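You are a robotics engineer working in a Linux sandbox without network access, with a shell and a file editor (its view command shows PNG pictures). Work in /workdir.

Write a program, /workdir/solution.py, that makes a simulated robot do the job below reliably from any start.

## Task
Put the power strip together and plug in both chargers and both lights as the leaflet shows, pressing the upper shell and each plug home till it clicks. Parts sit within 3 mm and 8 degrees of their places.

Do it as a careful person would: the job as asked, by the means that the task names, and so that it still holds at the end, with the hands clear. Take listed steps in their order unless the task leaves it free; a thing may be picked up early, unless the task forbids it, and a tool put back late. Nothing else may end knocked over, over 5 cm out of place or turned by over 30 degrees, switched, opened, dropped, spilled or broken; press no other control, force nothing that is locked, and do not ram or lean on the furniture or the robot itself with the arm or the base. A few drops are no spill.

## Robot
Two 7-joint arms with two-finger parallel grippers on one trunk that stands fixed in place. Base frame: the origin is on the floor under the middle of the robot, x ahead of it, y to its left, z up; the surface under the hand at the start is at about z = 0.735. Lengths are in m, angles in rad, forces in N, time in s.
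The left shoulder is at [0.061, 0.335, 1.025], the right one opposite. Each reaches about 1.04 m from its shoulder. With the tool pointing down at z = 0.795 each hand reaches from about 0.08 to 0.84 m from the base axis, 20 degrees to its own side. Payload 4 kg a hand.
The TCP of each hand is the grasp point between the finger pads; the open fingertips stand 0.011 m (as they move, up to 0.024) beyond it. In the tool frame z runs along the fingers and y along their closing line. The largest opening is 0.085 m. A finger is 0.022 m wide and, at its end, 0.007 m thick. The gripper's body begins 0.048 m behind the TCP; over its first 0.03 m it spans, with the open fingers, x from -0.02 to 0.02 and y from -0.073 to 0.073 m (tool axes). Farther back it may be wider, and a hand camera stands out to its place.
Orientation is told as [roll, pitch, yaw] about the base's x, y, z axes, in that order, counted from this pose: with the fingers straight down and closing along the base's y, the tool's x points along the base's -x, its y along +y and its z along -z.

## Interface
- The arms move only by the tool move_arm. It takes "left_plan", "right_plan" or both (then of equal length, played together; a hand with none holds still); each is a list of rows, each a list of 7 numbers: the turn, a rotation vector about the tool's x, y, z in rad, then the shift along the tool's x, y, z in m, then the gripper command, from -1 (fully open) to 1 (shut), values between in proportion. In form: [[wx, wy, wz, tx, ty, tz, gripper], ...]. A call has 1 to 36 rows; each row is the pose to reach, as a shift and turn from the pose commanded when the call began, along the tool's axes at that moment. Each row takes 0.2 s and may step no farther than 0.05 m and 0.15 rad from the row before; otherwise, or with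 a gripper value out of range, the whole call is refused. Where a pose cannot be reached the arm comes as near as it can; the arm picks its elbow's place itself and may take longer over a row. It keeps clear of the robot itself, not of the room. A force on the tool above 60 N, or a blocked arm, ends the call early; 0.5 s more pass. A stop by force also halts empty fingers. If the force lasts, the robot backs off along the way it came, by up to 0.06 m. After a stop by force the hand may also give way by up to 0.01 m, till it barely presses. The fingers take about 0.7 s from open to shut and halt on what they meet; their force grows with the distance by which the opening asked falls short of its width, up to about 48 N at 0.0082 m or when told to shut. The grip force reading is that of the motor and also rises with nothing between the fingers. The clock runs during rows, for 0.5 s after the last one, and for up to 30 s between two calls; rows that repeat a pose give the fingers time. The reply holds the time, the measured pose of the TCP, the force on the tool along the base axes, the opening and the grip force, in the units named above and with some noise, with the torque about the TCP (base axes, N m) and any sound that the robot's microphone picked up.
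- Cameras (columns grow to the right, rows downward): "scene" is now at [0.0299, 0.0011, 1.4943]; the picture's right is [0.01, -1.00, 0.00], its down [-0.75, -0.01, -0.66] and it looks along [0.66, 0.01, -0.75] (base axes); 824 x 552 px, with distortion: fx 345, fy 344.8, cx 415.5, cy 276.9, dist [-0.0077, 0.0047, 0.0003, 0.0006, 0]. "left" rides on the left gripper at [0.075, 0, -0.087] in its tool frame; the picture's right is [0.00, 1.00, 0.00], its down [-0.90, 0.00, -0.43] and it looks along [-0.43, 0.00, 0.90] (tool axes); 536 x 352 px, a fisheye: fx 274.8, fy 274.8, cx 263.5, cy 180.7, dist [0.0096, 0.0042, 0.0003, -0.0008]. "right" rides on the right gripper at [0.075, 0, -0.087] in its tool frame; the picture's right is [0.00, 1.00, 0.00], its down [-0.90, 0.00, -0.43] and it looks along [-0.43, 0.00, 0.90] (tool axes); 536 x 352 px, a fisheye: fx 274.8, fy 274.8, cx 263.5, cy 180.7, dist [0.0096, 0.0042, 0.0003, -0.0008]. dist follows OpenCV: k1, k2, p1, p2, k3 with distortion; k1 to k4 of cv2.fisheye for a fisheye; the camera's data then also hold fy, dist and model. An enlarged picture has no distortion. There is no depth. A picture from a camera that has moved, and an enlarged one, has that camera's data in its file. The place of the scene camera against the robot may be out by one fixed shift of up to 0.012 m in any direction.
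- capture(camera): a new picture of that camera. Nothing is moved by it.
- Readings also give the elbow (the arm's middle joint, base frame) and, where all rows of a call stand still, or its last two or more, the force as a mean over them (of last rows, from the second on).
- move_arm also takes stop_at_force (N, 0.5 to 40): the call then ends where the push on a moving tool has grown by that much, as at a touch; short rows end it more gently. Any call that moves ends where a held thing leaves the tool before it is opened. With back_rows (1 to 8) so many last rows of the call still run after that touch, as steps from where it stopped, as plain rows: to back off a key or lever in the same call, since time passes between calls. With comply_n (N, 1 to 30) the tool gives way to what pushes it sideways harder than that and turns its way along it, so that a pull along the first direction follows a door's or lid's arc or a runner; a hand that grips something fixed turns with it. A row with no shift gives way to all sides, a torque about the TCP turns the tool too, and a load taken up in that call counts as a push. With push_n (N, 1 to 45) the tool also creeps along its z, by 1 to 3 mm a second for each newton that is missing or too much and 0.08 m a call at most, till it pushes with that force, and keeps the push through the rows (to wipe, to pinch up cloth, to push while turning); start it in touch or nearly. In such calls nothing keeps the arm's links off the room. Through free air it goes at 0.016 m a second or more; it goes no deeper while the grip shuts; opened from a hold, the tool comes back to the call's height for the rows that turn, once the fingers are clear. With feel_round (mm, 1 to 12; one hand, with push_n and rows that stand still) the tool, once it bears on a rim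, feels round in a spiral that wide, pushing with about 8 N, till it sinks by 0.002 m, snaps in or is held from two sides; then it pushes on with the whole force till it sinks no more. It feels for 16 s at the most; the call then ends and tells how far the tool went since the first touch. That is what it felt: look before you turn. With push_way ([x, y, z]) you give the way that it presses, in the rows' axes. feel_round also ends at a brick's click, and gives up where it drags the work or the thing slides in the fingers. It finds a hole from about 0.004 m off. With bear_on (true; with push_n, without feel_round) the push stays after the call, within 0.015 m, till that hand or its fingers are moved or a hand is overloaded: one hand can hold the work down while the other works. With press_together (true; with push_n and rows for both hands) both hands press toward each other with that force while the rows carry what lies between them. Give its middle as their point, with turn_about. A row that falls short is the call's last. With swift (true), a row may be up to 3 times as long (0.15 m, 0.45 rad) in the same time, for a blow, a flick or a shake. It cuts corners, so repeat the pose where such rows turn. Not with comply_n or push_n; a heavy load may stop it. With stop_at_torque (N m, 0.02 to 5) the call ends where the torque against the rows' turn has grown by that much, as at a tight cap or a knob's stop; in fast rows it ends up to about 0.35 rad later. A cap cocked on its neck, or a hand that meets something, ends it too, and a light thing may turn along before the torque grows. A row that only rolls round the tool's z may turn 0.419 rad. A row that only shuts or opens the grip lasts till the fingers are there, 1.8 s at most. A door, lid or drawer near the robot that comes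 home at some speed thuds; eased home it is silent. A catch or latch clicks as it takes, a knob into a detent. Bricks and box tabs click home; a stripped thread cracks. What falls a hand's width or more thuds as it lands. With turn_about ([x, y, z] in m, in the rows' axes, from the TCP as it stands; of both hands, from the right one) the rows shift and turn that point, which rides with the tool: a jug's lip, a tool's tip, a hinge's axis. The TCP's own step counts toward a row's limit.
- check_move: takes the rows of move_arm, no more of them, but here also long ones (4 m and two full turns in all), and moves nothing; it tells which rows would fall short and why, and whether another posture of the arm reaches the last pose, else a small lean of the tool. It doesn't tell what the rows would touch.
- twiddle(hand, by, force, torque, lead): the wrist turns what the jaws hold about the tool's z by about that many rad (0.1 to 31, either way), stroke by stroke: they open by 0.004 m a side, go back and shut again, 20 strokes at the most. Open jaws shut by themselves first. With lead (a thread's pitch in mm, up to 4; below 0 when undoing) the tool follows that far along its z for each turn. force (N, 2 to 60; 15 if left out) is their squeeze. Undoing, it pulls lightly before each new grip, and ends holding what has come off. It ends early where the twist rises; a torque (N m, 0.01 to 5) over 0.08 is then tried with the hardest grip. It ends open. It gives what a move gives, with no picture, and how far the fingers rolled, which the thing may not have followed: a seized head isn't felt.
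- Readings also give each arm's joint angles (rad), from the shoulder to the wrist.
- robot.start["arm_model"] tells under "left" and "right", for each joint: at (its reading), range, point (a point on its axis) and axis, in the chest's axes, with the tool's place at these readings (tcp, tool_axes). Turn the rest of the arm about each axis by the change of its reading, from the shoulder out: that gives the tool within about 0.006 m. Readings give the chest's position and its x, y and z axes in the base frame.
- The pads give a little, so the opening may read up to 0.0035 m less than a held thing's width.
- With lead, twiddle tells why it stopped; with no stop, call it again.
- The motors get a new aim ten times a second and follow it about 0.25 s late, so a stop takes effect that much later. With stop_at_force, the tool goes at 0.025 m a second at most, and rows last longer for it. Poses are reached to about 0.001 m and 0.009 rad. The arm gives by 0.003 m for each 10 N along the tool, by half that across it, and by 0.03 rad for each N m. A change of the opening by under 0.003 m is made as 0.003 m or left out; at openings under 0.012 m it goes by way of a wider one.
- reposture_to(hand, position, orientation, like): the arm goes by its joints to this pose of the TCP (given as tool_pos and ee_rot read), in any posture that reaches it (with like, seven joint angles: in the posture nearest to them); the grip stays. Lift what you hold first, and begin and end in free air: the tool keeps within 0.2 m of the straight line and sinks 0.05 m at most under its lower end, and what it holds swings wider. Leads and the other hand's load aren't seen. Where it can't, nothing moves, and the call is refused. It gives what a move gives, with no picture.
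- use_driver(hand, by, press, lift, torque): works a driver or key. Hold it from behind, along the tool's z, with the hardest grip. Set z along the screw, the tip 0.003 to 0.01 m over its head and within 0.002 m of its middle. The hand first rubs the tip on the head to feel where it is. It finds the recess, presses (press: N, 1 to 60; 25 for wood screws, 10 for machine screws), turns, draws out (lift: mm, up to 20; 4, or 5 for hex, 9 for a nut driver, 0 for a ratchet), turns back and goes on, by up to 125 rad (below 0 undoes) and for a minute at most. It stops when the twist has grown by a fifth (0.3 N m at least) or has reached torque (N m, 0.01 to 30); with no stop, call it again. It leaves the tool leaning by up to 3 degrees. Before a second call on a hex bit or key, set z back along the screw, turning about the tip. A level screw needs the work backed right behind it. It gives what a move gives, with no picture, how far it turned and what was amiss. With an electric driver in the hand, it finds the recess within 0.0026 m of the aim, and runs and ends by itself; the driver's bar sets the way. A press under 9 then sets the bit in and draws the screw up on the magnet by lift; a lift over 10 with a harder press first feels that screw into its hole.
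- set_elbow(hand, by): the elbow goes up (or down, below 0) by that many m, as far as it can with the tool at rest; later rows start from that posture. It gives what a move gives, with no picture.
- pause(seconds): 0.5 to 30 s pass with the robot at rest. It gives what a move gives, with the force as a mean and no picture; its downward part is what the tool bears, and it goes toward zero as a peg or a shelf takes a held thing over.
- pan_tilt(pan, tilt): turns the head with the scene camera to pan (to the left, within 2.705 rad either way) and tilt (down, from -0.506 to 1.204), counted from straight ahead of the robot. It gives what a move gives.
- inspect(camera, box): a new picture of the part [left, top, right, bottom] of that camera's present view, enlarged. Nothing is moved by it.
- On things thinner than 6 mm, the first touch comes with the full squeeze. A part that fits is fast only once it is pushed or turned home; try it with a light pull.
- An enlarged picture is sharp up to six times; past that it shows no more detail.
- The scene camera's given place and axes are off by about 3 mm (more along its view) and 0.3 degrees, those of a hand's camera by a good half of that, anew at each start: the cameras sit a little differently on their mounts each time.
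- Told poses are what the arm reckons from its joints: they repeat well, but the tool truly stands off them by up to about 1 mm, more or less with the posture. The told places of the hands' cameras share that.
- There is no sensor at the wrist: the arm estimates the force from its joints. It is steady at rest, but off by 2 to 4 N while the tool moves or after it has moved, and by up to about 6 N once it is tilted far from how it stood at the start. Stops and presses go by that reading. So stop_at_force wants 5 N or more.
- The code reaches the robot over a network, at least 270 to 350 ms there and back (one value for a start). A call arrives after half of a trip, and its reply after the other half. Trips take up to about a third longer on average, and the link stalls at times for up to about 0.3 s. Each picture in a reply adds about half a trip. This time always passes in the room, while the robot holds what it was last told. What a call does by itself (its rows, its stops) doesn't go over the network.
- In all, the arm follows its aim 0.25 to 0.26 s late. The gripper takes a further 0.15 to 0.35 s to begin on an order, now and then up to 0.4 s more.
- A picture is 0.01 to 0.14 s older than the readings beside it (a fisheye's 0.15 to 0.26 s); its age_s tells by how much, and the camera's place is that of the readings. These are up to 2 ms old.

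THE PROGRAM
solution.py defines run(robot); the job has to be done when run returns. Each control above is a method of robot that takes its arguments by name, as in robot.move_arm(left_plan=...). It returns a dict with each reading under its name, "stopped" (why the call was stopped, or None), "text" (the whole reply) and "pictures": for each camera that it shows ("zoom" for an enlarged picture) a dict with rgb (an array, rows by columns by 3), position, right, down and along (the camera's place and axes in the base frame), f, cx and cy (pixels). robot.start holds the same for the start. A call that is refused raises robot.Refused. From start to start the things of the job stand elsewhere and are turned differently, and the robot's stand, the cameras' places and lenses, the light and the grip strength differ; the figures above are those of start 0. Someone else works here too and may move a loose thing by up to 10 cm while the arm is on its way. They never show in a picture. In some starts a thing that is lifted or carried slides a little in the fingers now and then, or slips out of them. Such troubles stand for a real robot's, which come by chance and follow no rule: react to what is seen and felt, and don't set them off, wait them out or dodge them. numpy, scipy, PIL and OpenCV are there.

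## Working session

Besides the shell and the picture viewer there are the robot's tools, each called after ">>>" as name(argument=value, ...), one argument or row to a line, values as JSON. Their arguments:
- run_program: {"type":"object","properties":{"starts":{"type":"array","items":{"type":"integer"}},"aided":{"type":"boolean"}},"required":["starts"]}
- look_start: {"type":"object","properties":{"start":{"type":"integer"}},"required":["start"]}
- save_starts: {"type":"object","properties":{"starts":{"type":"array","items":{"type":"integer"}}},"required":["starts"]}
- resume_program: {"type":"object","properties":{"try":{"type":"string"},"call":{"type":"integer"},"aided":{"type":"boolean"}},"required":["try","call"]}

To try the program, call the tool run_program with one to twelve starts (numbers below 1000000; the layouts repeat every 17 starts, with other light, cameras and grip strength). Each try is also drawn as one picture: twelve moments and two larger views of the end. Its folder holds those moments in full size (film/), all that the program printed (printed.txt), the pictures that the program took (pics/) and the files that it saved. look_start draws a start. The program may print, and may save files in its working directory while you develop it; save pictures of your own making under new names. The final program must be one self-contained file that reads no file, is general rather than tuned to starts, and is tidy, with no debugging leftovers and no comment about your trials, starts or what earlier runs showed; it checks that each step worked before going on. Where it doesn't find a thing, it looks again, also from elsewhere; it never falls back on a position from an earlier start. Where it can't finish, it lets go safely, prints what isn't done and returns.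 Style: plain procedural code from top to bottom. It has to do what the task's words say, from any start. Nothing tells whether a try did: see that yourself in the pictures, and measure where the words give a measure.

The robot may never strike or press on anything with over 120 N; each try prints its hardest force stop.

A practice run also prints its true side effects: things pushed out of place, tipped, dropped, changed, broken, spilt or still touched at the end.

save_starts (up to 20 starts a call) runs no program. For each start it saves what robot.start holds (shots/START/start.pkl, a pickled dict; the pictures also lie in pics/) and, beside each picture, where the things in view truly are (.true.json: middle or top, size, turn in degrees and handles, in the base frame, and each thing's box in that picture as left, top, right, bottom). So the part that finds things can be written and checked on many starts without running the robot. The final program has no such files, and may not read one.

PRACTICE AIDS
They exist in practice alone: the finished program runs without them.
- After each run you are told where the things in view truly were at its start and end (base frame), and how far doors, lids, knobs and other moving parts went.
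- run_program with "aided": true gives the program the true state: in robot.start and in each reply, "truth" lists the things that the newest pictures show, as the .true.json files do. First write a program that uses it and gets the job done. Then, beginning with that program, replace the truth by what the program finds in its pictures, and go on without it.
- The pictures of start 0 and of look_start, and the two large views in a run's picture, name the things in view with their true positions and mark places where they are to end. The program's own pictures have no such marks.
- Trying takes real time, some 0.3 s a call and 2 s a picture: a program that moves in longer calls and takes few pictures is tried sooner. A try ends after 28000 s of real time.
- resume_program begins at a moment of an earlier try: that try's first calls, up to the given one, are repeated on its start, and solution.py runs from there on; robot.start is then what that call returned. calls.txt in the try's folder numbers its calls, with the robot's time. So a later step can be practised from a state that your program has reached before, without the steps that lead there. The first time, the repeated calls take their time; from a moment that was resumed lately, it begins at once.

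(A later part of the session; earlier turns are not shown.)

```bash
cd /workdir && cat src/g_travel.py src/h_look.py
```

```text
# ---------------------------------------------------------------------------
# Getting about.
# ---------------------------------------------------------------------------

LOOSE_HEIGHT = 45.0
TOUCH = 8.0
PARKING_YAW = 1.2
PARKING_JOINTS = [-0.45, 0.1, 0.0, 1.8, 0.0, 1.2, 2.2]


def parking_pose(hand):
    return tool_pose((380, 480 * SIDE[hand], 1000), PARKING_YAW * SIDE[hand])


def unwind(world, hand):
    """Parks an arm, from free air, in the posture that all other moves start from."""
    arm, pose = world[hand], parking_pose(hand)
    try:
        note_readings(world, world["robot"].reposture_to(
            hand=hand, position=list(pose[:3, 3] / 1000), orientation=[0, 0, PARKING_YAW * SIDE[hand]],
            like=PARKING_JOINTS))
        arm["aim"] = arm["pose"]
    except world["robot"].Refused:
        move(world, hand, pose)


def route(world, hand, start, goal, opening, load=None, grasp=None):
    """The two corners of a way up, across and down that keeps the hand and its load clear."""
    points = hand_points(round(opening), 0.0)
    if load:
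        points = np.vstack([points, apply(inv(grasp), surface_points(body_of(load)["solids"], [8] * 9))])
    heights = np.maximum(widened(height_map(world, load), 12, 10), world["strip"][2, 3] + LOOSE_HEIGHT)
    level = max(pose[2, 3] - headroom(heights, apply(pose, points))
                for pose in [start] + poses_between(world, hand, start, goal, 20))
    return [raised(pose, max(0.0, level - pose[2, 3])) for pose in (start, goal)]


def go(world, hand, goal, **options):
    """A move through free air; nothing should stop it."""
    stopped = move(world, hand, goal, **options)
    if stopped:
        raise Trouble(f"the {hand} hand was stopped: {stopped}")


def lower(world, hand, goal, step=5.0):
    """Goes slowly to a pose, or till the hand touches something. Returns how far it stayed above it."""
    move(world, hand, goal, step=step, touching=True, stop_at_force=TOUCH)
    return world[hand]["pose"][2, 3] - goal[2, 3]


def travel(world, hand, goal, opening=None):
    """Takes the tool over everything to a pose, or to the lowest safe place above it."""
    arm = world[hand]
    if off_by(goal, parking_pose(hand))[0] > 1:
        park(world, OTHER[hand])
    widest = arm["width"] if arm["load"] else max(arm["width"], opening or 0)
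    up, over = route(world, hand, arm["aim"], goal, widest, arm["load"], arm.get("grasp"))
    if up[2, 3] > arm["aim"][2, 3] + 2:
        go(world, hand, up, step=15.0 if arm["load"] else 30.0)
    go(world, hand, over, step=32.0 if arm["load"] else 46.0, opening=opening, settle=2)
    if off_by(arm["pose"], over)[0] > 8:
        raise Trouble(f"the {hand} hand fell short")


def park(world, hand):
    if off_by(world[hand]["pose"], parking_pose(hand))[0] > 20:
        travel(world, hand, parking_pose(hand))


def in_reach(world, hand, poses):
    """Whether the robot says that the tool can go through the poses."""
    path = [world[hand]["aim"]]
    for pose in poses:
        path += poses_between(world, hand, path[-1], pose, 300)
    try:
        reply = world["robot"].check_move(**{hand + "_plan": rows_for(path[0], path[1:], world[hand]["opening"])})
    except world["robot"].Refused:
        return False
    return "fall short" not in reply["text"]


# ---------------------------------------------------------------------------
# Looking: with the head camera over the whole table, with the hand cameras from close by.
# ---------------------------------------------------------------------------

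LEAST_MERIT = 0.35
SEARCH_ORDER = {"upper shell": 1, "contact bar": 2, "socket insert": 3}
CLOSED_STRIP = shape(
    [block(270, 54, (SHELL_FLOOR, STRIP_TOP - 0.1), "grey")] + JIG["solids"][:10],
    [(rectangle(x, 0, STRIP_TOP - 0.1, length, width), "grey") for x, length, width in WINDOWS]
    + [(circle(x, y, STRIP_TOP - 0.2, 2.7), "grey") for x in SOCKETS for y in (-9.5, 9.5)]
    + [(rectangle(108, 0, STRIP_TOP - 0.2, 5, 12.8), "teal")], even=False)


def tint(world, camera, views):
    cast = np.mean([colour_cast(view) for view in views], 0)
    world[camera]["cast"] = world[camera]["cast"] * cast
    for view in views:
        view["image"] /= np.float32(cast)


def scene_views(world):
    """Two overlapping enlarged pictures of the board and the table around it, with the arms out of the way."""
    for hand in HANDS:
        park(world, hand)
    return [enlarge(world, "scene", apply(world["strip"], [(x, y, 0) for x in span for y in (-120, 300)]))
            for span in ((-430, 100), (-40, 520))]


def calibrate(world, hand):
    """Finds the error of a hand camera's mount, and the strip's exact place, from three sides of the jig."""
    views, side = [], SIDE[hand]
    for yaw, x in ((0.25, -100), (QUARTER, -130), (np.pi, -80)):
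        travel(world, hand, tool_pose(apply(world["strip"], (side * x, 0, 92)), side * yaw), FULL_OPENING)
        views.append(enlarge(world, hand, apply(world["strip"], [(side * x, y, 3) for x in (-150, -60) for y in (-45, 45)])))
    tint(world, hand, views)
    error, world["strip"], score = correct_camera(world, views, (2, 2, 2, 0.3, 0.3, 0.3, 8, 8, 1), (12, 5, 2, 1, 0.7))
    if score < 0.2:
        raise Trouble(f"the {hand} hand's camera doesn't find the jig")
    world[hand]["mount_error"] = world[hand]["mount_error"] @ error


def get_bearings(world):
    """Finds the board, the leaflet and the parts, and the errors of the three cameras."""
    for hand in HANDS:
        unwind(world, hand)
    whole = enlarge(world, "scene", [(x, y, TABLE_HEIGHT) for x in (450, 950) for y in (-600, 600)])
    tint(world, "scene", [whole])
    world["strip"] = seen = find_board(whole)[0]
    world["leaflet"] = seen @ LEAFLET_PLACE
    views = scene_views(world)
    for hand in HANDS:
        calibrate(world, hand)
    for view in views:
        view["pose"] = world["strip"] @ inv(seen) @ view["pose"]
    correct_camera(world, views, (3, 3, 5, 0.3, 0.3, 0.3, 1e-3, 1e-3, 1e-3), (5, 2, 1))
    world["scene"]["mount_error"] = inv(views[0]["told"]) @ views[0]["pose"]
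    whole["pose"] = whole["told"] @ world["scene"]["mount_error"]
    place = world["strip"] @ LEAFLET_PLACE
    found, score, _ = fit_pose(LEAFLET, place, [whole], (15, 10, 1, 2, 0.5, 3), reaches=(30, 10, 4, 2))
    world["leaflet"] = found if score > 0.15 else place
    survey(world, views)
    for kind, axis in (("contact bar", -EY), ("socket insert", EX)):
        things = [thing for thing in world["things"] if thing["kind"] == kind and thing["pose"] is not None]
        finds = [{key: thing[key] for key in ("pose", "last", "flat")} for thing in things]
        for thing, find in zip(things, sorted(finds, key=lambda find: (inv(world["strip"]) @ find["pose"])[:3, 3] @ axis)):
            thing.update(find)


def note_pose(world, thing, pose, views):
    """Takes a fitted pose as a thing's own: laid flat where the pictures allow it, and not turned end for end."""
    body, others = body_of(thing), scenery(world, thing)
    middle = apply(pose, body["middle"])
    up = pose[:3, np.abs(pose[2, :3]).argmax()]
    thing["flat"] = thing["measured"] = False
    if abs(up[2]) > np.cos(0.25):
        flat = moved(pose, turn=np.cross(up, EZ) / up[2] * abs(up[2]) ** 0.667, about=middle)
        gap = min(apply(flat, body["skin"])[:, 2].min(), flat[2, 3]) - support_height(world, middle)
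        ray = middle - views[0]["pose"][:3, 3]
        lying = -12 < gap < 7 and not (thing["kind"] == "stick lamp" and flat[2, 2] > 0.9)
        flat = moved(flat, -gap * lying * ray / min(ray[2], -30))
        flat, score, _ = fit_pose(body, flat, views, (2, 2, 0.3 if lying else 3, 0.1, 0.1, 5), others, (2.5, 1, 0.8))
        if score > 0.85 * fit_pose(body, pose, views, (1, 1, 1, 2, 2, 2), others, (0.8,))[1]:
            pose, thing["flat"] = flat, True
    before = thing.get("last", world["strip"])
    if body["even"] and pose[:3, 0] @ before[:3, 0] + pose[:3, 1] @ before[:3, 1] < 0:
        pose = pose @ frame(turn=(0, 0, np.pi))
    thing["pose"] = thing["last"] = pose


def survey(world, views):
    """Checks the loose things against pictures of the whole board, and looks for those not where they were."""
    loose = [thing for thing in world["things"] if not thing["done"]]
    for thing in loose:
        if thing["pose"] is not None:
            fits = [judge(body_of(thing), thing["pose"], view, scenery(world, thing), (1, 1, 1, 2, 2, 2), (2, 1))
                    for view in views]
            if max(merit for _, merit, _ in fits) < 0.45:
                thing["pose"] = None
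    for thing in sorted(loose, key=lambda thing: SEARCH_ORDER.get(thing["kind"], 0)):
        if thing["pose"] is None:
            finds = [search_view(world, thing, view, apply(world["strip"], (0, 90, 15)), 540) for view in views]
            best = int(np.argmax([weight for _, _, weight in finds]))
            if finds[best][1] > LEAST_MERIT:
                note_pose(world, thing, finds[best][0], [views[best]])


def refit(world, thing, view, radius):
    """Measures a thing in a close picture, where it was or near there. Returns whether it is seen."""
    body, others = body_of(thing), scenery(world, thing)
    pose, merit, weight = judge(body, thing["pose"], view, others, (3, 3, 3, 8, 8, 8), (6, 2.5, 1, 0.8))
    if merit < 0.6 or not thing["flat"] or not alike(body, pose, thing["pose"], 5, 0.2):
        rival = search_view(world, thing, view, centre_of(thing), radius)
        if rival[2] > 1.15 * weight:
            pose, merit, weight = rival
    seen = merit > LEAST_MERIT and weight > 5
    if seen:
        note_pose(world, thing, pose, [view])
        thing["measured"] = True
    return seen


def neighbours(world, thing, gap):
    """The other loose things within a gap of a thing, the nearest first."""
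    others = [other for other in world["things"] if other is not thing and other["pose"] is not None and not other["done"]]
    gaps = [distance_to(body_of(other), other["pose"], apply(thing["pose"], body_of(thing)["skin"])).min() for other in others]
    return [others[index] for index in np.argsort(gaps) if gaps[index] < gap]


def look_closely(world, hand, thing):
    """Measures a thing, and the loose things beside it, with a hand's camera."""
    beside = neighbours(world, thing, 22)
    points = [apply(each["pose"], body_of(each)["skin"]) for each in [thing] + beside]
    view = enlarge(world, hand, np.vstack(points), 10 if beside else 22)
    if not refit(world, thing, view, 40):
        thing["pose"] = None
        raise Trouble(f"the {thing['kind']} isn't where it was")
    for other in beside:
        eye, skin = view["pose"][:3, 3], apply(other["pose"], body_of(other)["skin"])
        shown = in_picture(view, project(view, apply(inv(view["pose"]), skin))) & ~hidden_by(*view["hand"][0], eye, skin)
        if shown.mean() > 0.7:
            refit(world, other, view, 15)


def look_from_above(world, point, distance):
    """Brings the camera of the hand that can do it most easily over a point. Returns that hand."""
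    options = []
    for hand, yaw, lean in itertools.product(HANDS, np.arange(0.3, 3.4, 0.5), (0, 0.35, 0.7)):
        outward = unit((point - world[hand]["shoulder"]) * (1, 1, 0))
        pose = tool_pose((0, 0, 0), SIDE[hand] * yaw, lean * np.cross(outward, EZ))
        camera = pose @ world[hand]["mount"]
        pose[:3, 3] = point - apply(camera, (0, 0, distance))
        cost = strain(world, hand, pose[:3, :3], pose[None, :3, 3])[0] + 2 * camera[2, 2]
        options.append((cost + off_by(pose, world[hand]["pose"])[0] / 1000, hand, pose))
    cost, hand, pose = min(options, key=lambda option: option[0])
    if np.isinf(cost):
        raise Trouble("neither hand reaches a place to look from")
    travel(world, hand, pose, FULL_OPENING)
    return hand


def find_again(world, thing):
    """Looks for a thing with the head camera and then, place by place, with the hand cameras."""
    survey(world, scene_views(world))
    places = [apply(world["strip"], (x, y, 15)) for x in (-300, -100, 100, 300) for y in (-20, 170)]
    last = thing.get("last", world["strip"])[:3, 3]
    for place in sorted(places, key=lambda place: np.linalg.norm(place - last)):
        if thing["pose"] is not None:
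            return
        hand = look_from_above(world, place, 280)
        view = enlarge(world, hand, place + 140 * SIGNS * (1, 1, 0))
        pose, merit, _ = search_view(world, thing, view, place, 200)
        if merit > LEAST_MERIT:
            note_pose(world, thing, pose, [view])
    if thing["pose"] is None:
        raise Trouble(f"the {thing['kind']} is nowhere to be seen")


def arm_error(world, hand):
    """The shift from the strip's place to where a hand sees it; it makes up for errors of the arm's told pose."""
    view = enlarge(world, hand, apply(world["strip"], [(x, y, 0) for x in (-220, 220) for y in (-60, 170)]))
    closed = any(thing["done"] for thing in world["things"] if thing["kind"] == "upper shell")
    others = [(body, pose) for body, pose in scenery(world)[2:]
              if not closed or apply(inv(world["strip"]), pose[:3, 3])[2] > STRIP_TOP - 3]
    pose, score, support = fit_pose(CLOSED_STRIP if closed else JIG, world["strip"], [view],
                                    (1, 1, 0.5, 0.1, 0.1, 0.3), others, (2.5, 1, 0.7))
    return pose @ inv(world["strip"]) if score > 0.15 and support > 8 else np.eye(4)


def look_at_load(world, hand):
    """Measures how the held thing sits in the fingers; it may have slid or turned between the pads."""
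    arm, thing = world[hand], world[hand]["load"]
    held, body = arm["pose"] @ inv(arm["grasp"]), body_of(thing)
    view = enlarge(world, hand, apply(held, body["skin"]), 18)
    across = unit(arm["pose"][:3, 1] * (1, 1, 0))
    axes = axes_frame(arm["pose"][:3, 3], np.cross(across, EZ), across, EZ)
    pose, score, support = fit_pose(body, held, [view], (2, 0.5, 1.5, 1, 3, 1), (), (4, 1.5, 0.8, 0.6), axes)
    slid = fit_pose(body, held, [view], (6, 0.5, 6, 1, 20, 1), (), (12, 5, 2, 1, 0.6), axes)
    if slid[2] > 1.15 * support + 2:
        pose, score, support = slid
    if score < 0.2:
        raise Trouble(f"the {thing['kind']} isn't seen in the fingers")
    thing["pose"], arm["grasp"] = pose, inv(pose) @ arm["pose"]


def seated(world, hand, thing, goal):
    """Whether a hand's picture shows a thing at its goal."""
    body = body_of(thing)
    view = enlarge(world, hand, apply(goal, body["skin"]), 15)
    pose, score, _ = fit_pose(body, goal, [view], (2, 2, 3, 5, 5, 5), scenery(world, thing), (4, 1.5, 0.8))
    gap, twist = off_by(pose @ frame(body["middle"]), goal @ frame(body["middle"]))
    return score > 0.22 and gap < 2.5 and twist < 0.07
```

```bash
cd /workdir && cat src/i_steps.py; cat dev/debug.py dev/lg.sh dev/ov.py dev/dv.py dev/t_find.py
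```

```text
# ---------------------------------------------------------------------------
# Taking a part and putting it in.
# ---------------------------------------------------------------------------

SQUEEZE = 9.0
GIVE = 0.4
PUSH_STEP = 13.0
HARDEST_PUSH = 50.0
NUDGES = ((0, 0), (0, 0), (1.2, 0), (-1.2, 0), (0, 1.2), (0, -1.2))


def choose_plan(world, thing, aside):
    """The best plan that the robot can reach and that hasn't failed yet; with aside, only to move the thing away."""
    maps = graded_maps(world, thing)
    picks = picks_for(world, thing["kind"], thing["pose"], maps)
    plans = [] if aside else [plan for plan in seating_plans(world, thing, picks, maps) if untried(thing, plan)]
    if not plans or (plans[0]["worth"] < -3.5 and thing["stagings"] < 2 and KINDS[thing["kind"]]["reversible"]):
        plans = [plan for plan in staging_plans(world, thing, picks, maps) if untried(thing, plan)][:6] + plans
    for plan in plans[:16]:
        start, end = thing["pose"] @ plan["grasp"], plan["target"] @ plan["grasp"]
        park(world, OTHER[plan["hand"]])
        if in_reach(world, plan["hand"], [raised(start, LOOK_RISE), start, raised(end, 60), end]):
            return plan
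    return None


def untried(thing, plan):
    misses = [off_by(thing["pose"] @ plan["grasp"], failed) for failed in thing["failed"]]
    return sum(gap < 5 and twist < 0.25 for gap, twist in misses) < 2


def approach(world, thing, aside=False):
    """Brings a hand over a thing, with a plan that still suits what the hand's camera shows there."""
    for _ in range(5):
        if not thing["flat"] and not thing["measured"]:
            look_closely(world, look_from_above(world, centre_of(thing), 190), thing)
        plan, planned = choose_plan(world, thing, aside), thing["pose"]
        if plan is None:
            return None
        travel(world, plan["hand"], raised(planned @ plan["grasp"], LOOK_RISE), plan["opening"])
        look_closely(world, plan["hand"], thing)
        grip = thing["pose"] @ plan["grasp"]
        clear = clearance_grades(graded_maps(world, thing), grip[:3, :3], grip[None, :3, 3], plan["width"],
                                 (plan["opening"] - plan["width"]) / 2)[0]
        if clear and alike(body_of(thing), planned, thing["pose"], 8, 0.15):
            return plan
    raise Trouble(f"the {thing['kind']} keeps showing in a different place")


def grip(world, thing, plan):
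    hand, arm, pose = plan["hand"], world[plan["hand"]], thing["pose"] @ plan["grasp"]
    thing["failed"].append(pose)
    go(world, hand, raised(pose, 0.7 * LOOK_RISE), step=15.0)
    if lower(world, hand, pose) > 2.5:
        raise Trouble(f"the fingers met something on the way to the {thing['kind']}")
    follow(world, hand, [arm["aim"]], max(0.0, plan["width"] - SQUEEZE), touching=True)
    if not -min(3.6, plan["width"] / 2) < arm["width"] - plan["width"] < 2:
        follow(world, hand, [arm["aim"]], plan["opening"], touching=True)
        raise Trouble(f"the fingers didn't close squarely on the {thing['kind']}")
    grasp = inv(thing["pose"]) @ arm["pose"]
    grasp[:3, 3] += grasp[:3, 1] * ((plan["grasp"] - grasp)[:3, 3] @ grasp[:3, 1])
    arm.update(load=thing, grasp=grasp, held_width=arm["width"])
    for other in neighbours(world, thing, 5):
        other["measured"] = False


def let_go(world, hand):
    arm = world[hand]
    arm["load"]["pose"] = arm["load"]["last"] = arm["pose"] @ inv(arm["grasp"])
    arm["load"] = None
    follow(world, hand, [arm["aim"]], arm["width"] + 1 + 2 * release_spread(arm["width"]), touching=True)
    go(world, hand, raised(arm["aim"], LOOK_RISE + max(0.0, arm["pose"][2, 3] - arm["aim"][2, 3])), step=12.0, settle=1)


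def press_home(world, hand, resting_force):
    """Pushes straight down, harder and harder, till a click is heard. Returns whether there was one."""
    arm, clicks, start = world[hand], world["clicks"], world[hand]["aim"]
    for _ in range(9):
        force = arm["force"] - resting_force
        if world["clicks"] > clicks or force[2] > HARDEST_PUSH - 2 or arm["pose"][2, 3] < start[2, 3] - 18:
            break
        step = GIVE * (force * (0.6, 0.6, 0) - min(PUSH_STEP, HARDEST_PUSH - force[2]) * EZ)
        if move(world, hand, moved(arm["aim"], step), step=1.5, settle=1, touching=True):
            break
    move(world, hand, raised(start, arm["pose"][2, 3] - start[2, 3]), step=4.0, touching=True)
    return world["clicks"] > clicks


def set_down(world, hand, target):
    """Puts the held thing down on a free place."""
    arm = world[hand]
    travel(world, hand, raised(target @ arm["grasp"], 20))
    look_at_load(world, hand)
    go(world, hand, raised(target @ arm["grasp"], arm["aim"][2, 3] - (target @ arm["grasp"])[2, 3]), step=15.0)
    lower(world, hand, raised(target @ arm["grasp"], -3), step=3.5)
    arm["load"]["stagings"] += 1
    arm["load"]["flat"] = True
    let_go(world, hand)


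def set_in(world, hand, goal):
    """Puts the held thing into its seat, and presses it home if it is to click. Returns whether it is in."""
    arm, thing = world[hand], world[hand]["load"]
    kind = KINDS[thing["kind"]]
    drop, aside = kind.get("drop", 0.0), kind.get("aside", 0.0) * world["strip"][:3, 1]
    for nudge in NUDGES:
        travel(world, hand, moved(goal @ arm["grasp"], aside + (kind["depth"] + 20) * EZ))
        look_at_load(world, hand)
        seen_goal = arm_error(world, hand) @ goal
        home = seen_goal @ frame((*nudge, 0)) @ arm["grasp"]
        go(world, hand, raised(home, arm["aim"][2, 3] - home[2, 3]), step=15.0, settle=1)
        clicks, resting_force = world["clicks"], arm["force"]
        if lower(world, hand, raised(home, kind["depth"] + 4)) < 2:
            lower(world, hand, raised(home, drop or -3), step=2.0)
        if arm["pose"][2, 3] - home[2, 3] - drop < kind.get("clicks", 2.5):
            if "clicks" in kind:
                thing["clicked"] = world["clicks"] > clicks or press_home(world, hand, resting_force)
            let_go(world, hand)
            return thing.get("clicked") or seated(world, hand, thing, seen_goal)
    raise Trouble(f"the {thing['kind']} doesn't go into its seat")


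def clear_away(world, thing):
    """Moves a neighbour that keeps the fingers from a thing."""
    for other in neighbours(world, thing, 30):
        plan = approach(world, other, aside=True)
        if plan:
            grip(world, other, plan)
            return set_down(world, plan["hand"], plan["target"])
    raise Trouble(f"there is no way to grip the {thing['kind']}")


def recover(world):
    """After trouble: what is still held is put down, and what was lost counts as not found."""
    for hand in HANDS:
        arm = world[hand]
        if arm["load"] and arm["width"] < arm["held_width"] - min(4, arm["held_width"] / 2):
            arm["load"]["pose"], arm["load"]["last"] = None, arm["pose"] @ inv(arm["grasp"])
            arm["load"] = None
        if arm["load"]:
            arm["load"]["pose"] = arm["pose"] @ inv(arm["grasp"])
            put_by(world, hand)


def put_by(world, hand):
    arm = world[hand]
    thing = arm["load"]
    spot = free_spots(world, thing, graded_maps(world, thing))[0]
    travel(world, hand, moved(arm["aim"], spot + 40 * EZ - centre_of(thing)))
    lower(world, hand, raised(arm["aim"], -120), step=3.5)
    let_go(world, hand)
    thing["flat"] = thing["measured"] = False


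def install(world, thing):
    troubles = 0
    for _ in range(10):
        try:
            if thing["pose"] is None:
                find_again(world, thing)
            plan = approach(world, thing)
            if plan is None:
                clear_away(world, thing)
                continue
            grip(world, thing, plan)
            if not plan["seated"]:
                set_down(world, plan["hand"], plan["target"])
            elif set_in(world, plan["hand"], plan["target"]):
                thing["pose"], thing["done"] = plan["target"], True
                return
            else:
                thing["flat"] = thing["measured"] = False
                raise Trouble(f"the {thing['kind']} doesn't sit right")
        except Trouble as trouble:
            print(trouble)
            recover(world)
            troubles += 1
            if troubles > 2:
                return


def run(robot):
    world = new_world(robot)
    get_bearings(world)
    assemble(world)


def assemble(world):
    for thing in world["things"]:
        if not thing["done"]:
            install(world, thing)
        if not thing["done"]:
            break
    for hand in HANDS:
        park(world, hand)

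# ---- development only ----
import pickle as _pickle, time as _time, traceback as _tb
np.set_printoptions(precision=2, suppress=True, linewidth=200)
_LOG = []
_W = []
_print = print
def dbg(*a):
    with open("log.txt", "a") as f: _print(*a, file=f)
_follow, _enlarge = follow, enlarge
def follow(world, hand, poses, opening=None, touching=False, **options):
    rb = world["robot"]
    r = _follow(world, hand, poses, opening, touching, **options)
    a = world[hand]; L = rb.last
    extra = " | ".join(l for l in L["text"].splitlines() if not re.match("clock|left|right|chest|head|truth|stopped", l))[:200]
    dbg("  #%d t%.0f %s" % (rb.n, L["clock"], hand[0]), a["pose"][:3, 3].round(1), "e", (a["pose"][:3, 3] - poses[-1][:3, 3]).round(1), (1000 * turn_of(a["pose"] @ inv(poses[-1]))).round().astype(int), "F", a["force"].round().astype(int), "w%.1f %.0fN" % (a["width"], L[hand + "_gripper_force"]), *options.values(), "STOP " + r[11:90].replace("the force on the tool changed by as much as was asked", "touch") if r else "", extra)
    return r
def _state(world):
    return _pickle.loads(_pickle.dumps({k: v for k, v in world.items() if k != "robot"}))
def _flush(): _pickle.dump(_LOG, open("log.pkl", "wb"))
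def enlarge(world, camera, points, margin=0.0):
    v = _enlarge(world, camera, points, margin)
    L = world["robot"].last_any
    _LOG.append(dict(n=world["robot"].n, camera=camera, told=v["told"], tool=world[camera]["pose"].copy(), width=world[camera].get("width"), err=world[camera]["mount_error"], truth=L.get("truth"), cast=world[camera]["cast"], state=_state(world), fits=[], tag=_tb.extract_stack()[-2].name))
    _flush()
    dbg("  #%d pic %d %s f %.0f" % (world["robot"].n, len(_LOG) - 1, camera, v["f"]), _LOG[-1]["tag"])
    return v
class _Spy:
    def __init__(self, robot):
        self.r = robot; self.start = robot.start; self.Refused = robot.Refused; self.n = 0; self.last = self.last_any = robot.start
    def __getattr__(self, name):
        def call(**k):
            try: r = getattr(self.r, name)(**k)
            except self.Refused as e:
                dbg("  REFUSED", name, e); raise
            finally: self.n += 1
            self.last_any = r
            if "clock" in r: self.last = r
            if name == "check_move" and "fall short" in r["text"]: dbg("  check:", r["text"][:160])
            if name == "reposture_to": dbg("  repost", k["hand"], r[k["hand"] + "_joint angles"], r["stopped"])
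            return r
        return call
_new_world = new_world
def new_world(robot):
    w = _new_world(_Spy(robot)); _W.append(w); return w
def _name(body):
    return next((k for k, v in KINDS.items() if v["body"] is body), None) or next((k for k, v in globals().items() if v is body), "?")
_fit_pose = fit_pose
def fit_pose(body, pose, views, spread, others=(), reaches=(4, 1.5, 0.8), axes=np.eye(4)):
    r = _fit_pose(body, pose, views, spread, others, reaches, axes)
    st = [f.name for f in _tb.extract_stack()]
    if "search_view" not in st and "survey" not in st and _LOG:
        d = axes[:3, :3].T @ (apply(r[0], body["middle"]) - apply(pose, body["middle"]))
        dbg("     fit", st[-2], _name(body), "d", d.round(1), "deg", np.degrees(axes[:3, :3].T @ turn_of(r[0] @ inv(pose))).round(1), "sc %.2f sup %.0f" % r[1:])
        _LOG[-1]["fits"].append((st[-2], _name(body), pose, r[0])); _flush()
    return r
def _wrap(name, before=None, after=None):
    f = globals()[name]
    def g(*a, **k):
        t = _time.process_time()
        if before: before(*a, **k)
        r = f(*a, **k)
        if after: after(r, _time.process_time() - t, *a, **k)
        return r
    globals()[name] = g
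_NAMES = {'contact bar': 'brass contact bar', 'green charger': 'green travel charger', 'pink charger': 'pink travel charger', 'night light': 'orange night light', 'stick lamp': 'purple stick lamp'}
def _vs_truth(thing):
    tr = _LOG[-1]["truth"] if _LOG else None
    if thing["pose"] is None: return "NONE"
    c = centre_of(thing); s = "%s tilt %.0f" % (c.round(1), np.degrees(np.arccos(np.clip(thing["pose"][2, 2], -1, 1))))
    cand = [x for x in tr or [] if x["name"] == _NAMES.get(thing["kind"], thing["kind"])]
    if not cand: return s
    b = min(cand, key=lambda x: np.linalg.norm(1000 * np.array(x["centre"]) - c))
    return s + " /%s err %s" % (b["tilt"], (c - 1000 * np.array(b["centre"])).round(1))
def _show(w, p, pose):
    def one(T):
        n = pose_numbers(w, p['hand'], T); return f"yaw {np.degrees(n[3]):.0f} lean {np.degrees(np.linalg.norm(n[4:])):.0f}{'H' if T[2,0]>0.05 else 'L' if T[2,0]<-0.05 else ''} r{wrist_turn(w,p['hand'],T)[1]:.0f}"
    return f"{p['hand'][0]} {'' if p['seated'] else 'STAGE '}worth {p['worth']:.1f} w{p['width']:.0f}/{p['opening']:.0f} tip {apply(p['grasp'],(0,0,fingertip(p['width']))).round()} pick {one(pose@p['grasp'])} place {one(p['target']@p['grasp'])}"
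_wrap("install", before=lambda w, t: (dbg("== %s (call %d)" % (t["kind"], w["robot"].n)), _pickle.dump(_state(w), open("state%d.pkl" % w["robot"].n, "wb"))))
_wrap("choose_plan", after=lambda r, dt, w, t, *a: dbg("  PLAN", t["kind"], r and _show(w, r, t["pose"]), "%.1fs" % dt))
_wrap("seated", after=lambda r, dt, *a: dbg("  SEATED", r))
_wrap("refit", after=lambda r, dt, w, t, *a: dbg("  LOOK", t["kind"], r, _vs_truth(t), "flat" if t.get("flat") else "", "%.1fs" % dt))
_wrap("look_at_load", after=lambda r, dt, w, h, *a: dbg("  LOAD", _vs_truth(w[h]["load"]) if w[h]["load"] else None, r))
_wrap("survey", after=lambda r, dt, w, v: [dbg("  SURVEY", t["kind"], _vs_truth(t), "flat" if t.get("flat") else "") for t in w["things"] if not t["done"]] + [dbg("  %.1fs" % dt)])
_wrap("correct_camera", after=lambda r, dt, *a: dbg("  CAMERA", r[0][:3, 3], np.degrees(turn_of(r[0])), "strip", r[1][:3, 3], np.degrees(turn_of(r[1]))[2].round(2), "sc %.2f" % r[2]))
def print(*a):
    _print(*a); dbg("PRINT", *a)
#!/bin/bash
# lg.sh <run folder prefix> [from pattern]: compact log
f=$(ls -d /workdir/runs/$1* | head -1)/log.txt
if [ -n "$2" ]; then sed -n "/$2/,\$p" $f; else cat $f; fi | grep -v "fit note_pose" | sed -e 's/  */ /g' -e 's/\[ /[/g' -e 's/\. / /g' -e 's/\.\]/]/g' -e 's/ \]/]/g'
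# ov.py run start cols scale pic... : overlays of the fits recorded for pictures
exec(open('/workdir/dev/dv.py').read())
def body_named(n): return KINDS[n]['body'] if n in KINDS else globals()[n]
def overlay(e,raw=False):
    v=LV(e); 
    if e['camera']!='scene': v['hand']=[(hand_cover(e['width']),e['tool'])]
    last={}
    for who,name,p0,p in e['fits']: last[name]=p
    im=cv2.imread(e['path'])
    if not raw: im=draw(v,[(body_named(n),p) for n,p in last.items()],im,covers_in(v,[]))
    cv2.putText(im,f"#{e['n']} {e['tag']}",(4,16),0,0.5,(255,255,255),1)
    return im
if __name__=='__main__':
    L=LOG(int(sys.argv[1]),sys.argv[2])
    mont([overlay(L[int(a.rstrip('r'))],a.endswith('r')) for a in sys.argv[5:]],int(sys.argv[3]),scale=float(sys.argv[4]))
import os
os.environ['OMP_NUM_THREADS']='1'; os.environ['OPENBLAS_NUM_THREADS']='1'
import sys,json,glob
sys.path.insert(0,'/workdir/dev')
for _f in [os.path.basename(p)[:-3] for p in sorted(glob.glob('/workdir/src/*.py'))]:
    import os
    if os.path.exists(f'/workdir/src/{_f}.py'): exec(open(f'/workdir/src/{_f}.py').read())
from pic import load
from mont import mont
np.set_printoptions(precision=2,suppress=True,linewidth=170)
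def V(run,n,err=np.eye(4)):
    return make_view(load(glob.glob(f'/workdir/runs/{run:03d}_*/pics/{n:03d}_zoom.png')[0]),err)
def draw(view,items,im=None,covers=(),s=1):
    if im is None: im=cv2.resize(view['image'][:,:,::-1].astype(np.uint8),None,fx=s,fy=s,interpolation=cv2.INTER_CUBIC)
    for body,pose in items:
        pc=inv(view['pose'])@pose
        m=outline(body,pc,view,covers,6/s)
        for u,k in zip(m['pixels'],m['kinds']):
            u=(u+0.5)*s-0.5
            cv2.circle(im,(int(round(u[0]*8)),int(round(u[1]*8))),7,[(0,255,255),(0,255,0),(0,0,255)][k],-1,cv2.LINE_AA,3)
    return im
def six(x): return frame(x[:3],np.array(x[3:6])/100)
def fit_dims(make,dims,dspread,views,place,spread,rounds=(2,1.2,0.8,0.6,0.5),verbose=True,covers=None):
    """fit dimension dict together with pose numbers"""
    from scipy.spatial import cKDTree
    names=list(dspread); n=len(spread)
    sp=np.r_[spread,[dspread[k] for k in names]]; x=np.zeros(len(sp))
    def body(x):
        d=dict(dims); d.update({k:dims[k]+x[n+i] for i,k in enumerate(names)}); return make(**d),d
    def curves(b,x,v,spc):
        m=outline(b,place(x[:n],v),v,covers(v) if covers else (),spc); return m['pixels'],m['normals'],m
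    for reach in rounds:
        b,d=body(x); Q=[]
        for v in views:
            px,nm,m=curves(b,x,v,4); sc=m['scale']; off,st=edges_near(m,int(max(3,reach*sc)))
            w=st*np.exp(-0.5*(off/(0.5*reach*sc))**2); c=w.argmax(1); i=np.arange(len(c))
            ok=w[i,c]>0.02; Q.append((px[ok],nm[ok],off[i,c][ok],w[i,c][ok],sc))
        def res(x):
            b,_=body(x); out=[]
            for v,(p0,n0,off,w,sc) in zip(views,Q):
                px,nm,_=curves(b,x,v,1.0)
                _,j=cKDTree(np.c_[px,8*nm]).query(np.c_[p0,8*n0])
                sg=np.sign((nm[j]*n0).sum(1))
                out.append(((p0+off[:,None]*n0-px[j])*nm[j]).sum(1)*sg/sc)
            return np.concatenate(out)
        r=res(x); J=np.stack([(res(x+0.05*e)-r)/0.05 for e in np.eye(len(x))],1)
        w=np.concatenate([q[3] for q in Q])*(np.abs(J).max(1)<6)/0.3**2
        H=J.T@(J*w[:,None])+np.diag(sp**-2.); x=x-np.linalg.solve(H,J.T@(w*r)+x/sp**2)
    b,d=body(x); sd=np.sqrt(np.diag(np.linalg.inv(H)))
    if verbose: print('rms',np.sqrt((w*r*r).sum()/w.sum()).round(3),'x',x[:n],' '.join(f'{k}={d[k]:.2f}({sd[n+i]:.2f})' for i,k in enumerate(names)))
    return b,x[:n],d
import pickle
def LOG(run,start='*'):
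    d=glob.glob(f'/workdir/runs/{run:03d}_start{start}')[0]; L=pickle.load(open(d+'/log.pkl','rb'))
    fs=sorted(glob.glob(d+'/pics/*_zoom.png'))
    fs=fs[len(fs)-len(L):]
    for e,f in zip(L,fs): e['path']=f
    return L
def LV(e,err=None):
    v=make_view(load(e['path']),e['err'] if err is None else err,e['cast']); v['tool']=e['tool']; v['width']=e['width']; return v

def SV(start): return LOG(7 if start<9 else 8,start)
exec(open('/workdir/dev/dv.py').read())
import time
NAMES={'contact bar':'brass contact bar','green charger':'green travel charger','pink charger':'pink travel charger','night light':'orange night light','stick lamp':'purple stick lamp'}
def TR(s): return json.load(open(f'/workdir/shots/{s}/pics/000_scene.true.json'))['things']
def survey_offline(s,verbose=True):
    L=SV(s); tr=L[0]['truth']
    y0=[t['centre'][1] for t in TR(s) if t['name']=='lower shell'][0]*1000
    vs=[LV(e) for e in L]
    S0,sc=find_board(vs[0]); c=colour_cast(vs[0])
    for v in vs[:3]: v['image']/=np.float32(c)
    c=colour_cast(vs[3]); vs[3]['image']/=np.float32(c); vs[3]['hand']=[(hand_cover(85),vs[3]['tool'])]
    S=frame((610,y0,744),(0,0,-QUARTER))
    w=dict(strip=S,things=[dict(kind=k,goal=g,pose=None,done=False) for k,g in STEPS],leaflet=S@LEAFLET_PLACE)
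    for v in vs[:3]: v['pose']=S@inv(S0)@v['pose']
    m,_,sc=correct_camera(w,vs[1:3],(3,3,5,.3,.3,.3,1e-3,1e-3,1e-3),(5,2,1))
    order=sorted(w['things'],key=lambda t:{'upper shell':1,'contact bar':2,'socket insert':3}.get(t['kind'],0))
    out=[]
    for t in order:
        t0=time.time()
        res=[search_view(w,t,v,apply(S,(0,90,15)),520) for v in vs[1:3]]
        p,m,su=max(res,key=lambda r:r[2]); t['pose']=p; t['merit']=m
        if p is None: out.append(f"{t['kind']} NONE"); continue
        c=centre_of(t); cand=[x for x in tr if x['name']==NAMES.get(t['kind'],t['kind'])]
        b=min(cand,key=lambda x:np.linalg.norm(1000*np.array(x['centre'])-c))
        e=c-1000*np.array(b['centre']); tilt=np.degrees(np.arccos(p[2,2]))
        bad=np.linalg.norm(e)>6.9 or abs(tilt-b['tilt'])>8 or m<0.45
        if bad or verbose: out.append(f"{t['kind']} m {m:.2f} s {su:.0f} e {e.round()} tilt {tilt:.0f}/{b['tilt']}")
    correct_camera(w,vs[3:],(2,2,2,.3,.3,.3,1e-3,1e-3,1e-3),(5,2,1))
    for t in order:
        if t['pose'] is None or apply(inv(S),centre_of(t))[0]<170: continue
        p,m,su=search_view(w,t,vs[3],centre_of(t),25)
        if p is None: out.append(f"TOP {t['kind']} NONE"); continue
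        c=apply(p,body_of(t)['middle']); cand=[x for x in tr if x['name']==NAMES.get(t['kind'],t['kind'])]
        b=min(cand,key=lambda x:np.linalg.norm(1000*np.array(x['centre'])-c))
        e=c-1000*np.array(b['centre']); tilt=np.degrees(np.arccos(p[2,2]))
        if verbose or np.linalg.norm(e)>4 or abs(tilt-b['tilt'])>6 or m<0.55: out.append(f"TOP {t['kind']} m {m:.2f} s {su:.0f} e {e.round()} tilt {tilt:.0f}/{b['tilt']}")
    print(s,'cam',round(sc,2),' | '.join(out))
    return w,vs
if __name__=='__main__':
    ims=[]
    for s in map(int,sys.argv[2:]):
        w,vs=survey_offline(s,sys.argv[1]=='v')
        ims.append(draw(vs[2],[(body_of(t),t['pose']) for t in w['things'] if t['pose'] is not None])[:,200:])
    mont(ims,3)
```

```bash
cd /workdir && ls runs | tail -20; ls runs/013*; ls shots; nproc; free -g; cat dev/mont.py dev/pic.py dev/t_plan.py
```

```text
007_start3
007_start4
007_start5
007_start6
007_start7
007_start8
008_start10
008_start11
008_start12
008_start13
008_start14
008_start15
008_start16
008_start9
009_start0
010_start0
011_start0
012_start0
013_start0
013_start8
runs/013_start0:
calls.txt
film
film.png
log.pkl
log.txt
pics
printed.txt
solution.py
state115.pkl
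state131.pkl
state148.pkl
state167.pkl
state18.pkl
state203.pkl
state231.pkl
state253.pkl
state35.pkl
state51.pkl
state67.pkl
state83.pkl
state99.pkl

runs/013_start8:
calls.txt
film
film.png
log.pkl
log.txt
pics
printed.txt
solution.py
state125.pkl
state141.pkl
state158.pkl
state179.pkl
state18.pkl
state198.pkl
state233.pkl
state35.pkl
state51.pkl
state67.pkl
state83.pkl
state99.pkl
0
1
10
11
12
13
14
15
16
2
3
4
5
6
7
8
9
2
               total        used        free      shared  buff/cache   available
Mem:               3           0           3           0           0           3
Swap:              0           0           0
import sys,cv2,numpy as np
def mont(ims,cols,out='/tmp/a.png',scale=1.0):
    h=max(i.shape[0] for i in ims); w=max(i.shape[1] for i in ims)
    ims=[cv2.copyMakeBorder(i,0,h-i.shape[0]+2,0,w-i.shape[1]+2,cv2.BORDER_CONSTANT) for i in ims]
    while len(ims)%cols: ims.append(ims[0]*0)
    g=np.vstack([np.hstack(ims[i:i+cols]) for i in range(0,len(ims),cols)])
    if scale!=1: g=cv2.resize(g,None,fx=scale,fy=scale,interpolation=cv2.INTER_AREA if scale<1 else cv2.INTER_CUBIC)
    cv2.imwrite(out,g)
if __name__=='__main__':
    mont([cv2.imread(f) for f in sys.argv[3:]],int(sys.argv[1]),scale=float(sys.argv[2]))
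import json,cv2,numpy as np,glob
def load(path):
    d=json.load(open(path.replace('.png','.json')))
    for k in ('position','right','down','along'): d[k]=np.array(d[k],float)
    d['rgb']=cv2.imread(path)[:,:,::-1].copy(); d['path']=path
    return d
def proj(p,X):
    v=(np.asarray(X)-p['position'])@np.array([p['right'],p['down'],p['along']]).T
    return v[...,:2]/v[...,2:]*p['f']+[p['cx'],p['cy']]
def back(p,uv,z):
    d=(uv[0]-p['cx'])/p['f']*p['right']+(uv[1]-p['cy'])/p['f']*p['down']+p['along']
    return p['position']+d*(z-p['position'][2])/d[2]
def rect(p,o,yaw,z,xr,yr,s=10,grid=5,gain=1.0):
    """ortho view in local frame (origin o, yaw deg); xr,yr in mm; local x right, local y up"""
    a=np.radians(yaw); ex=np.array([np.cos(a),np.sin(a),0]); ey=np.array([-np.sin(a),np.cos(a),0])
    xs=np.arange(xr[0]*s,xr[1]*s)/s; ys=np.arange(yr[1]*s,yr[0]*s,-1)/s
    X=np.array([o[0],o[1],z])+xs[None,:,None]*ex*1e-3+ys[:,None,None]*ey*1e-3
    uv=proj(p,X).astype(np.float32)
    im=cv2.remap(p['rgb'],uv[...,0],uv[...,1],cv2.INTER_CUBIC)[:,:,::-1].copy()
    im=np.clip(im*gain,0,255).astype(np.uint8)
    for x in range(int(np.ceil(xr[0])),int(xr[1])):
        u=int((x-xr[0])*s); L=14 if x%grid==0 else 6
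        cv2.line(im,(u,0),(u,L),(0,255,255),1)
        if x%grid==0:
            cv2.putText(im,str(x),(u-10,26),0,0.35,(0,255,255),1)
            for y in range(int(np.ceil(yr[0]/grid))*grid,int(yr[1]),grid): cv2.circle(im,(u,int((yr[1]-y)*s)),1,(0,255,0),-1)
    for y in range(int(np.ceil(yr[0])),int(yr[1])):
        v=int((yr[1]-y)*s); L=14 if y%grid==0 else 6
        cv2.line(im,(0,v),(L,v),(0,255,255),1)
        if y%grid==0: cv2.putText(im,str(y),(16,v+4),0,0.35,(0,255,255),1)
    return im
exec(open('/workdir/dev/t_find.py').read().split("if __name__")[0])
def world_of(s):
    f=f'/tmp/world{s}.pkl'
    if not os.path.exists(f):
        w,vs=survey_offline(s,False); tr=SV(s)[0]['truth']
        for t in w['things']:
            c=centre_of(t); cand=[x for x in tr if x['name']==NAMES.get(t['kind'],t['kind'])]
            b=min(cand,key=lambda x:np.linalg.norm(1000*np.array(x['centre'])-c))
            if b['tilt']==0:
                t['pose']=frame((0,0,0),(0,0,np.radians(b['yaw'])))
            t['pose']=moved(t['pose'],1000*np.array(b['centre'])-centre_of(t))
        pickle.dump(w,open(f,'wb'))
    w=pickle.load(open(f,'rb'))
    for h in HANDS: w[h]=dict(shoulder=np.array([59.,335*SIDE[h],1025]))
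    return w
def show(w,p,pose):
    def one(T):
        n=pose_numbers(w,p['hand'],T); return f"yaw {np.degrees(n[3]):.0f} lean {np.degrees(np.linalg.norm(n[4:])):.0f}{'H' if T[2,0]>0.05 else 'L' if T[2,0]<-0.05 else ''} r{wrist_turn(w,p['hand'],T)[1]:.0f}"
    return f"{p['hand'][0]} worth {p['worth']:.1f} w{p['width']:.0f}/{p['opening']:.0f} tip {apply(p['grasp'],(0,0,fingertip(p['width']))).round()} pick {one(pose@p['grasp'])} place {one(p['target']@p['grasp'])}"
if __name__=='__main__':
  for s in map(int,sys.argv[2:]):
    w=world_of(s); ts=w['things']
    for t,(k,g) in zip(ts,STEPS): t['goal']=g
    for kind in ('contact bar','socket insert'):
        g=[t for t in ts if t['kind']==kind]; ps=sorted([t['pose'] for t in g],key=lambda p:(-p[0,3] if kind[0]=='c' else -p[1,3]))
        for t,p in zip(g,ps): t['pose']=p
    for i,t in enumerate(ts):
        if sys.argv[1]=='v' or i in (7,9,10,11):
            t0=time.time(); maps=graded_maps(w,t)
            K=picks_for(w,t['kind'],t['pose'],maps); P=seating_plans(w,t,K,maps)
            if P and P[0]["worth"]>-3.5 or P and i<2: print(s,t['kind'],show(w,P[0],t['pose']),f'{time.time()-t0:.1f}s')
            else:
                if P: print("   (direct",show(w,P[0],t["pose"]))
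                P=staging_plans(w,t,K,maps)
                print(s,t['kind'],'STAGE '+show(w,P[0],t['pose'])+f" at {P[0]['target'][:2,3].round()}" if P else 'NONE !!!!!!',f'{time.time()-t0:.1f}s')
        t['pose']=goals_of(w,t)[0]; t['done']=True
```

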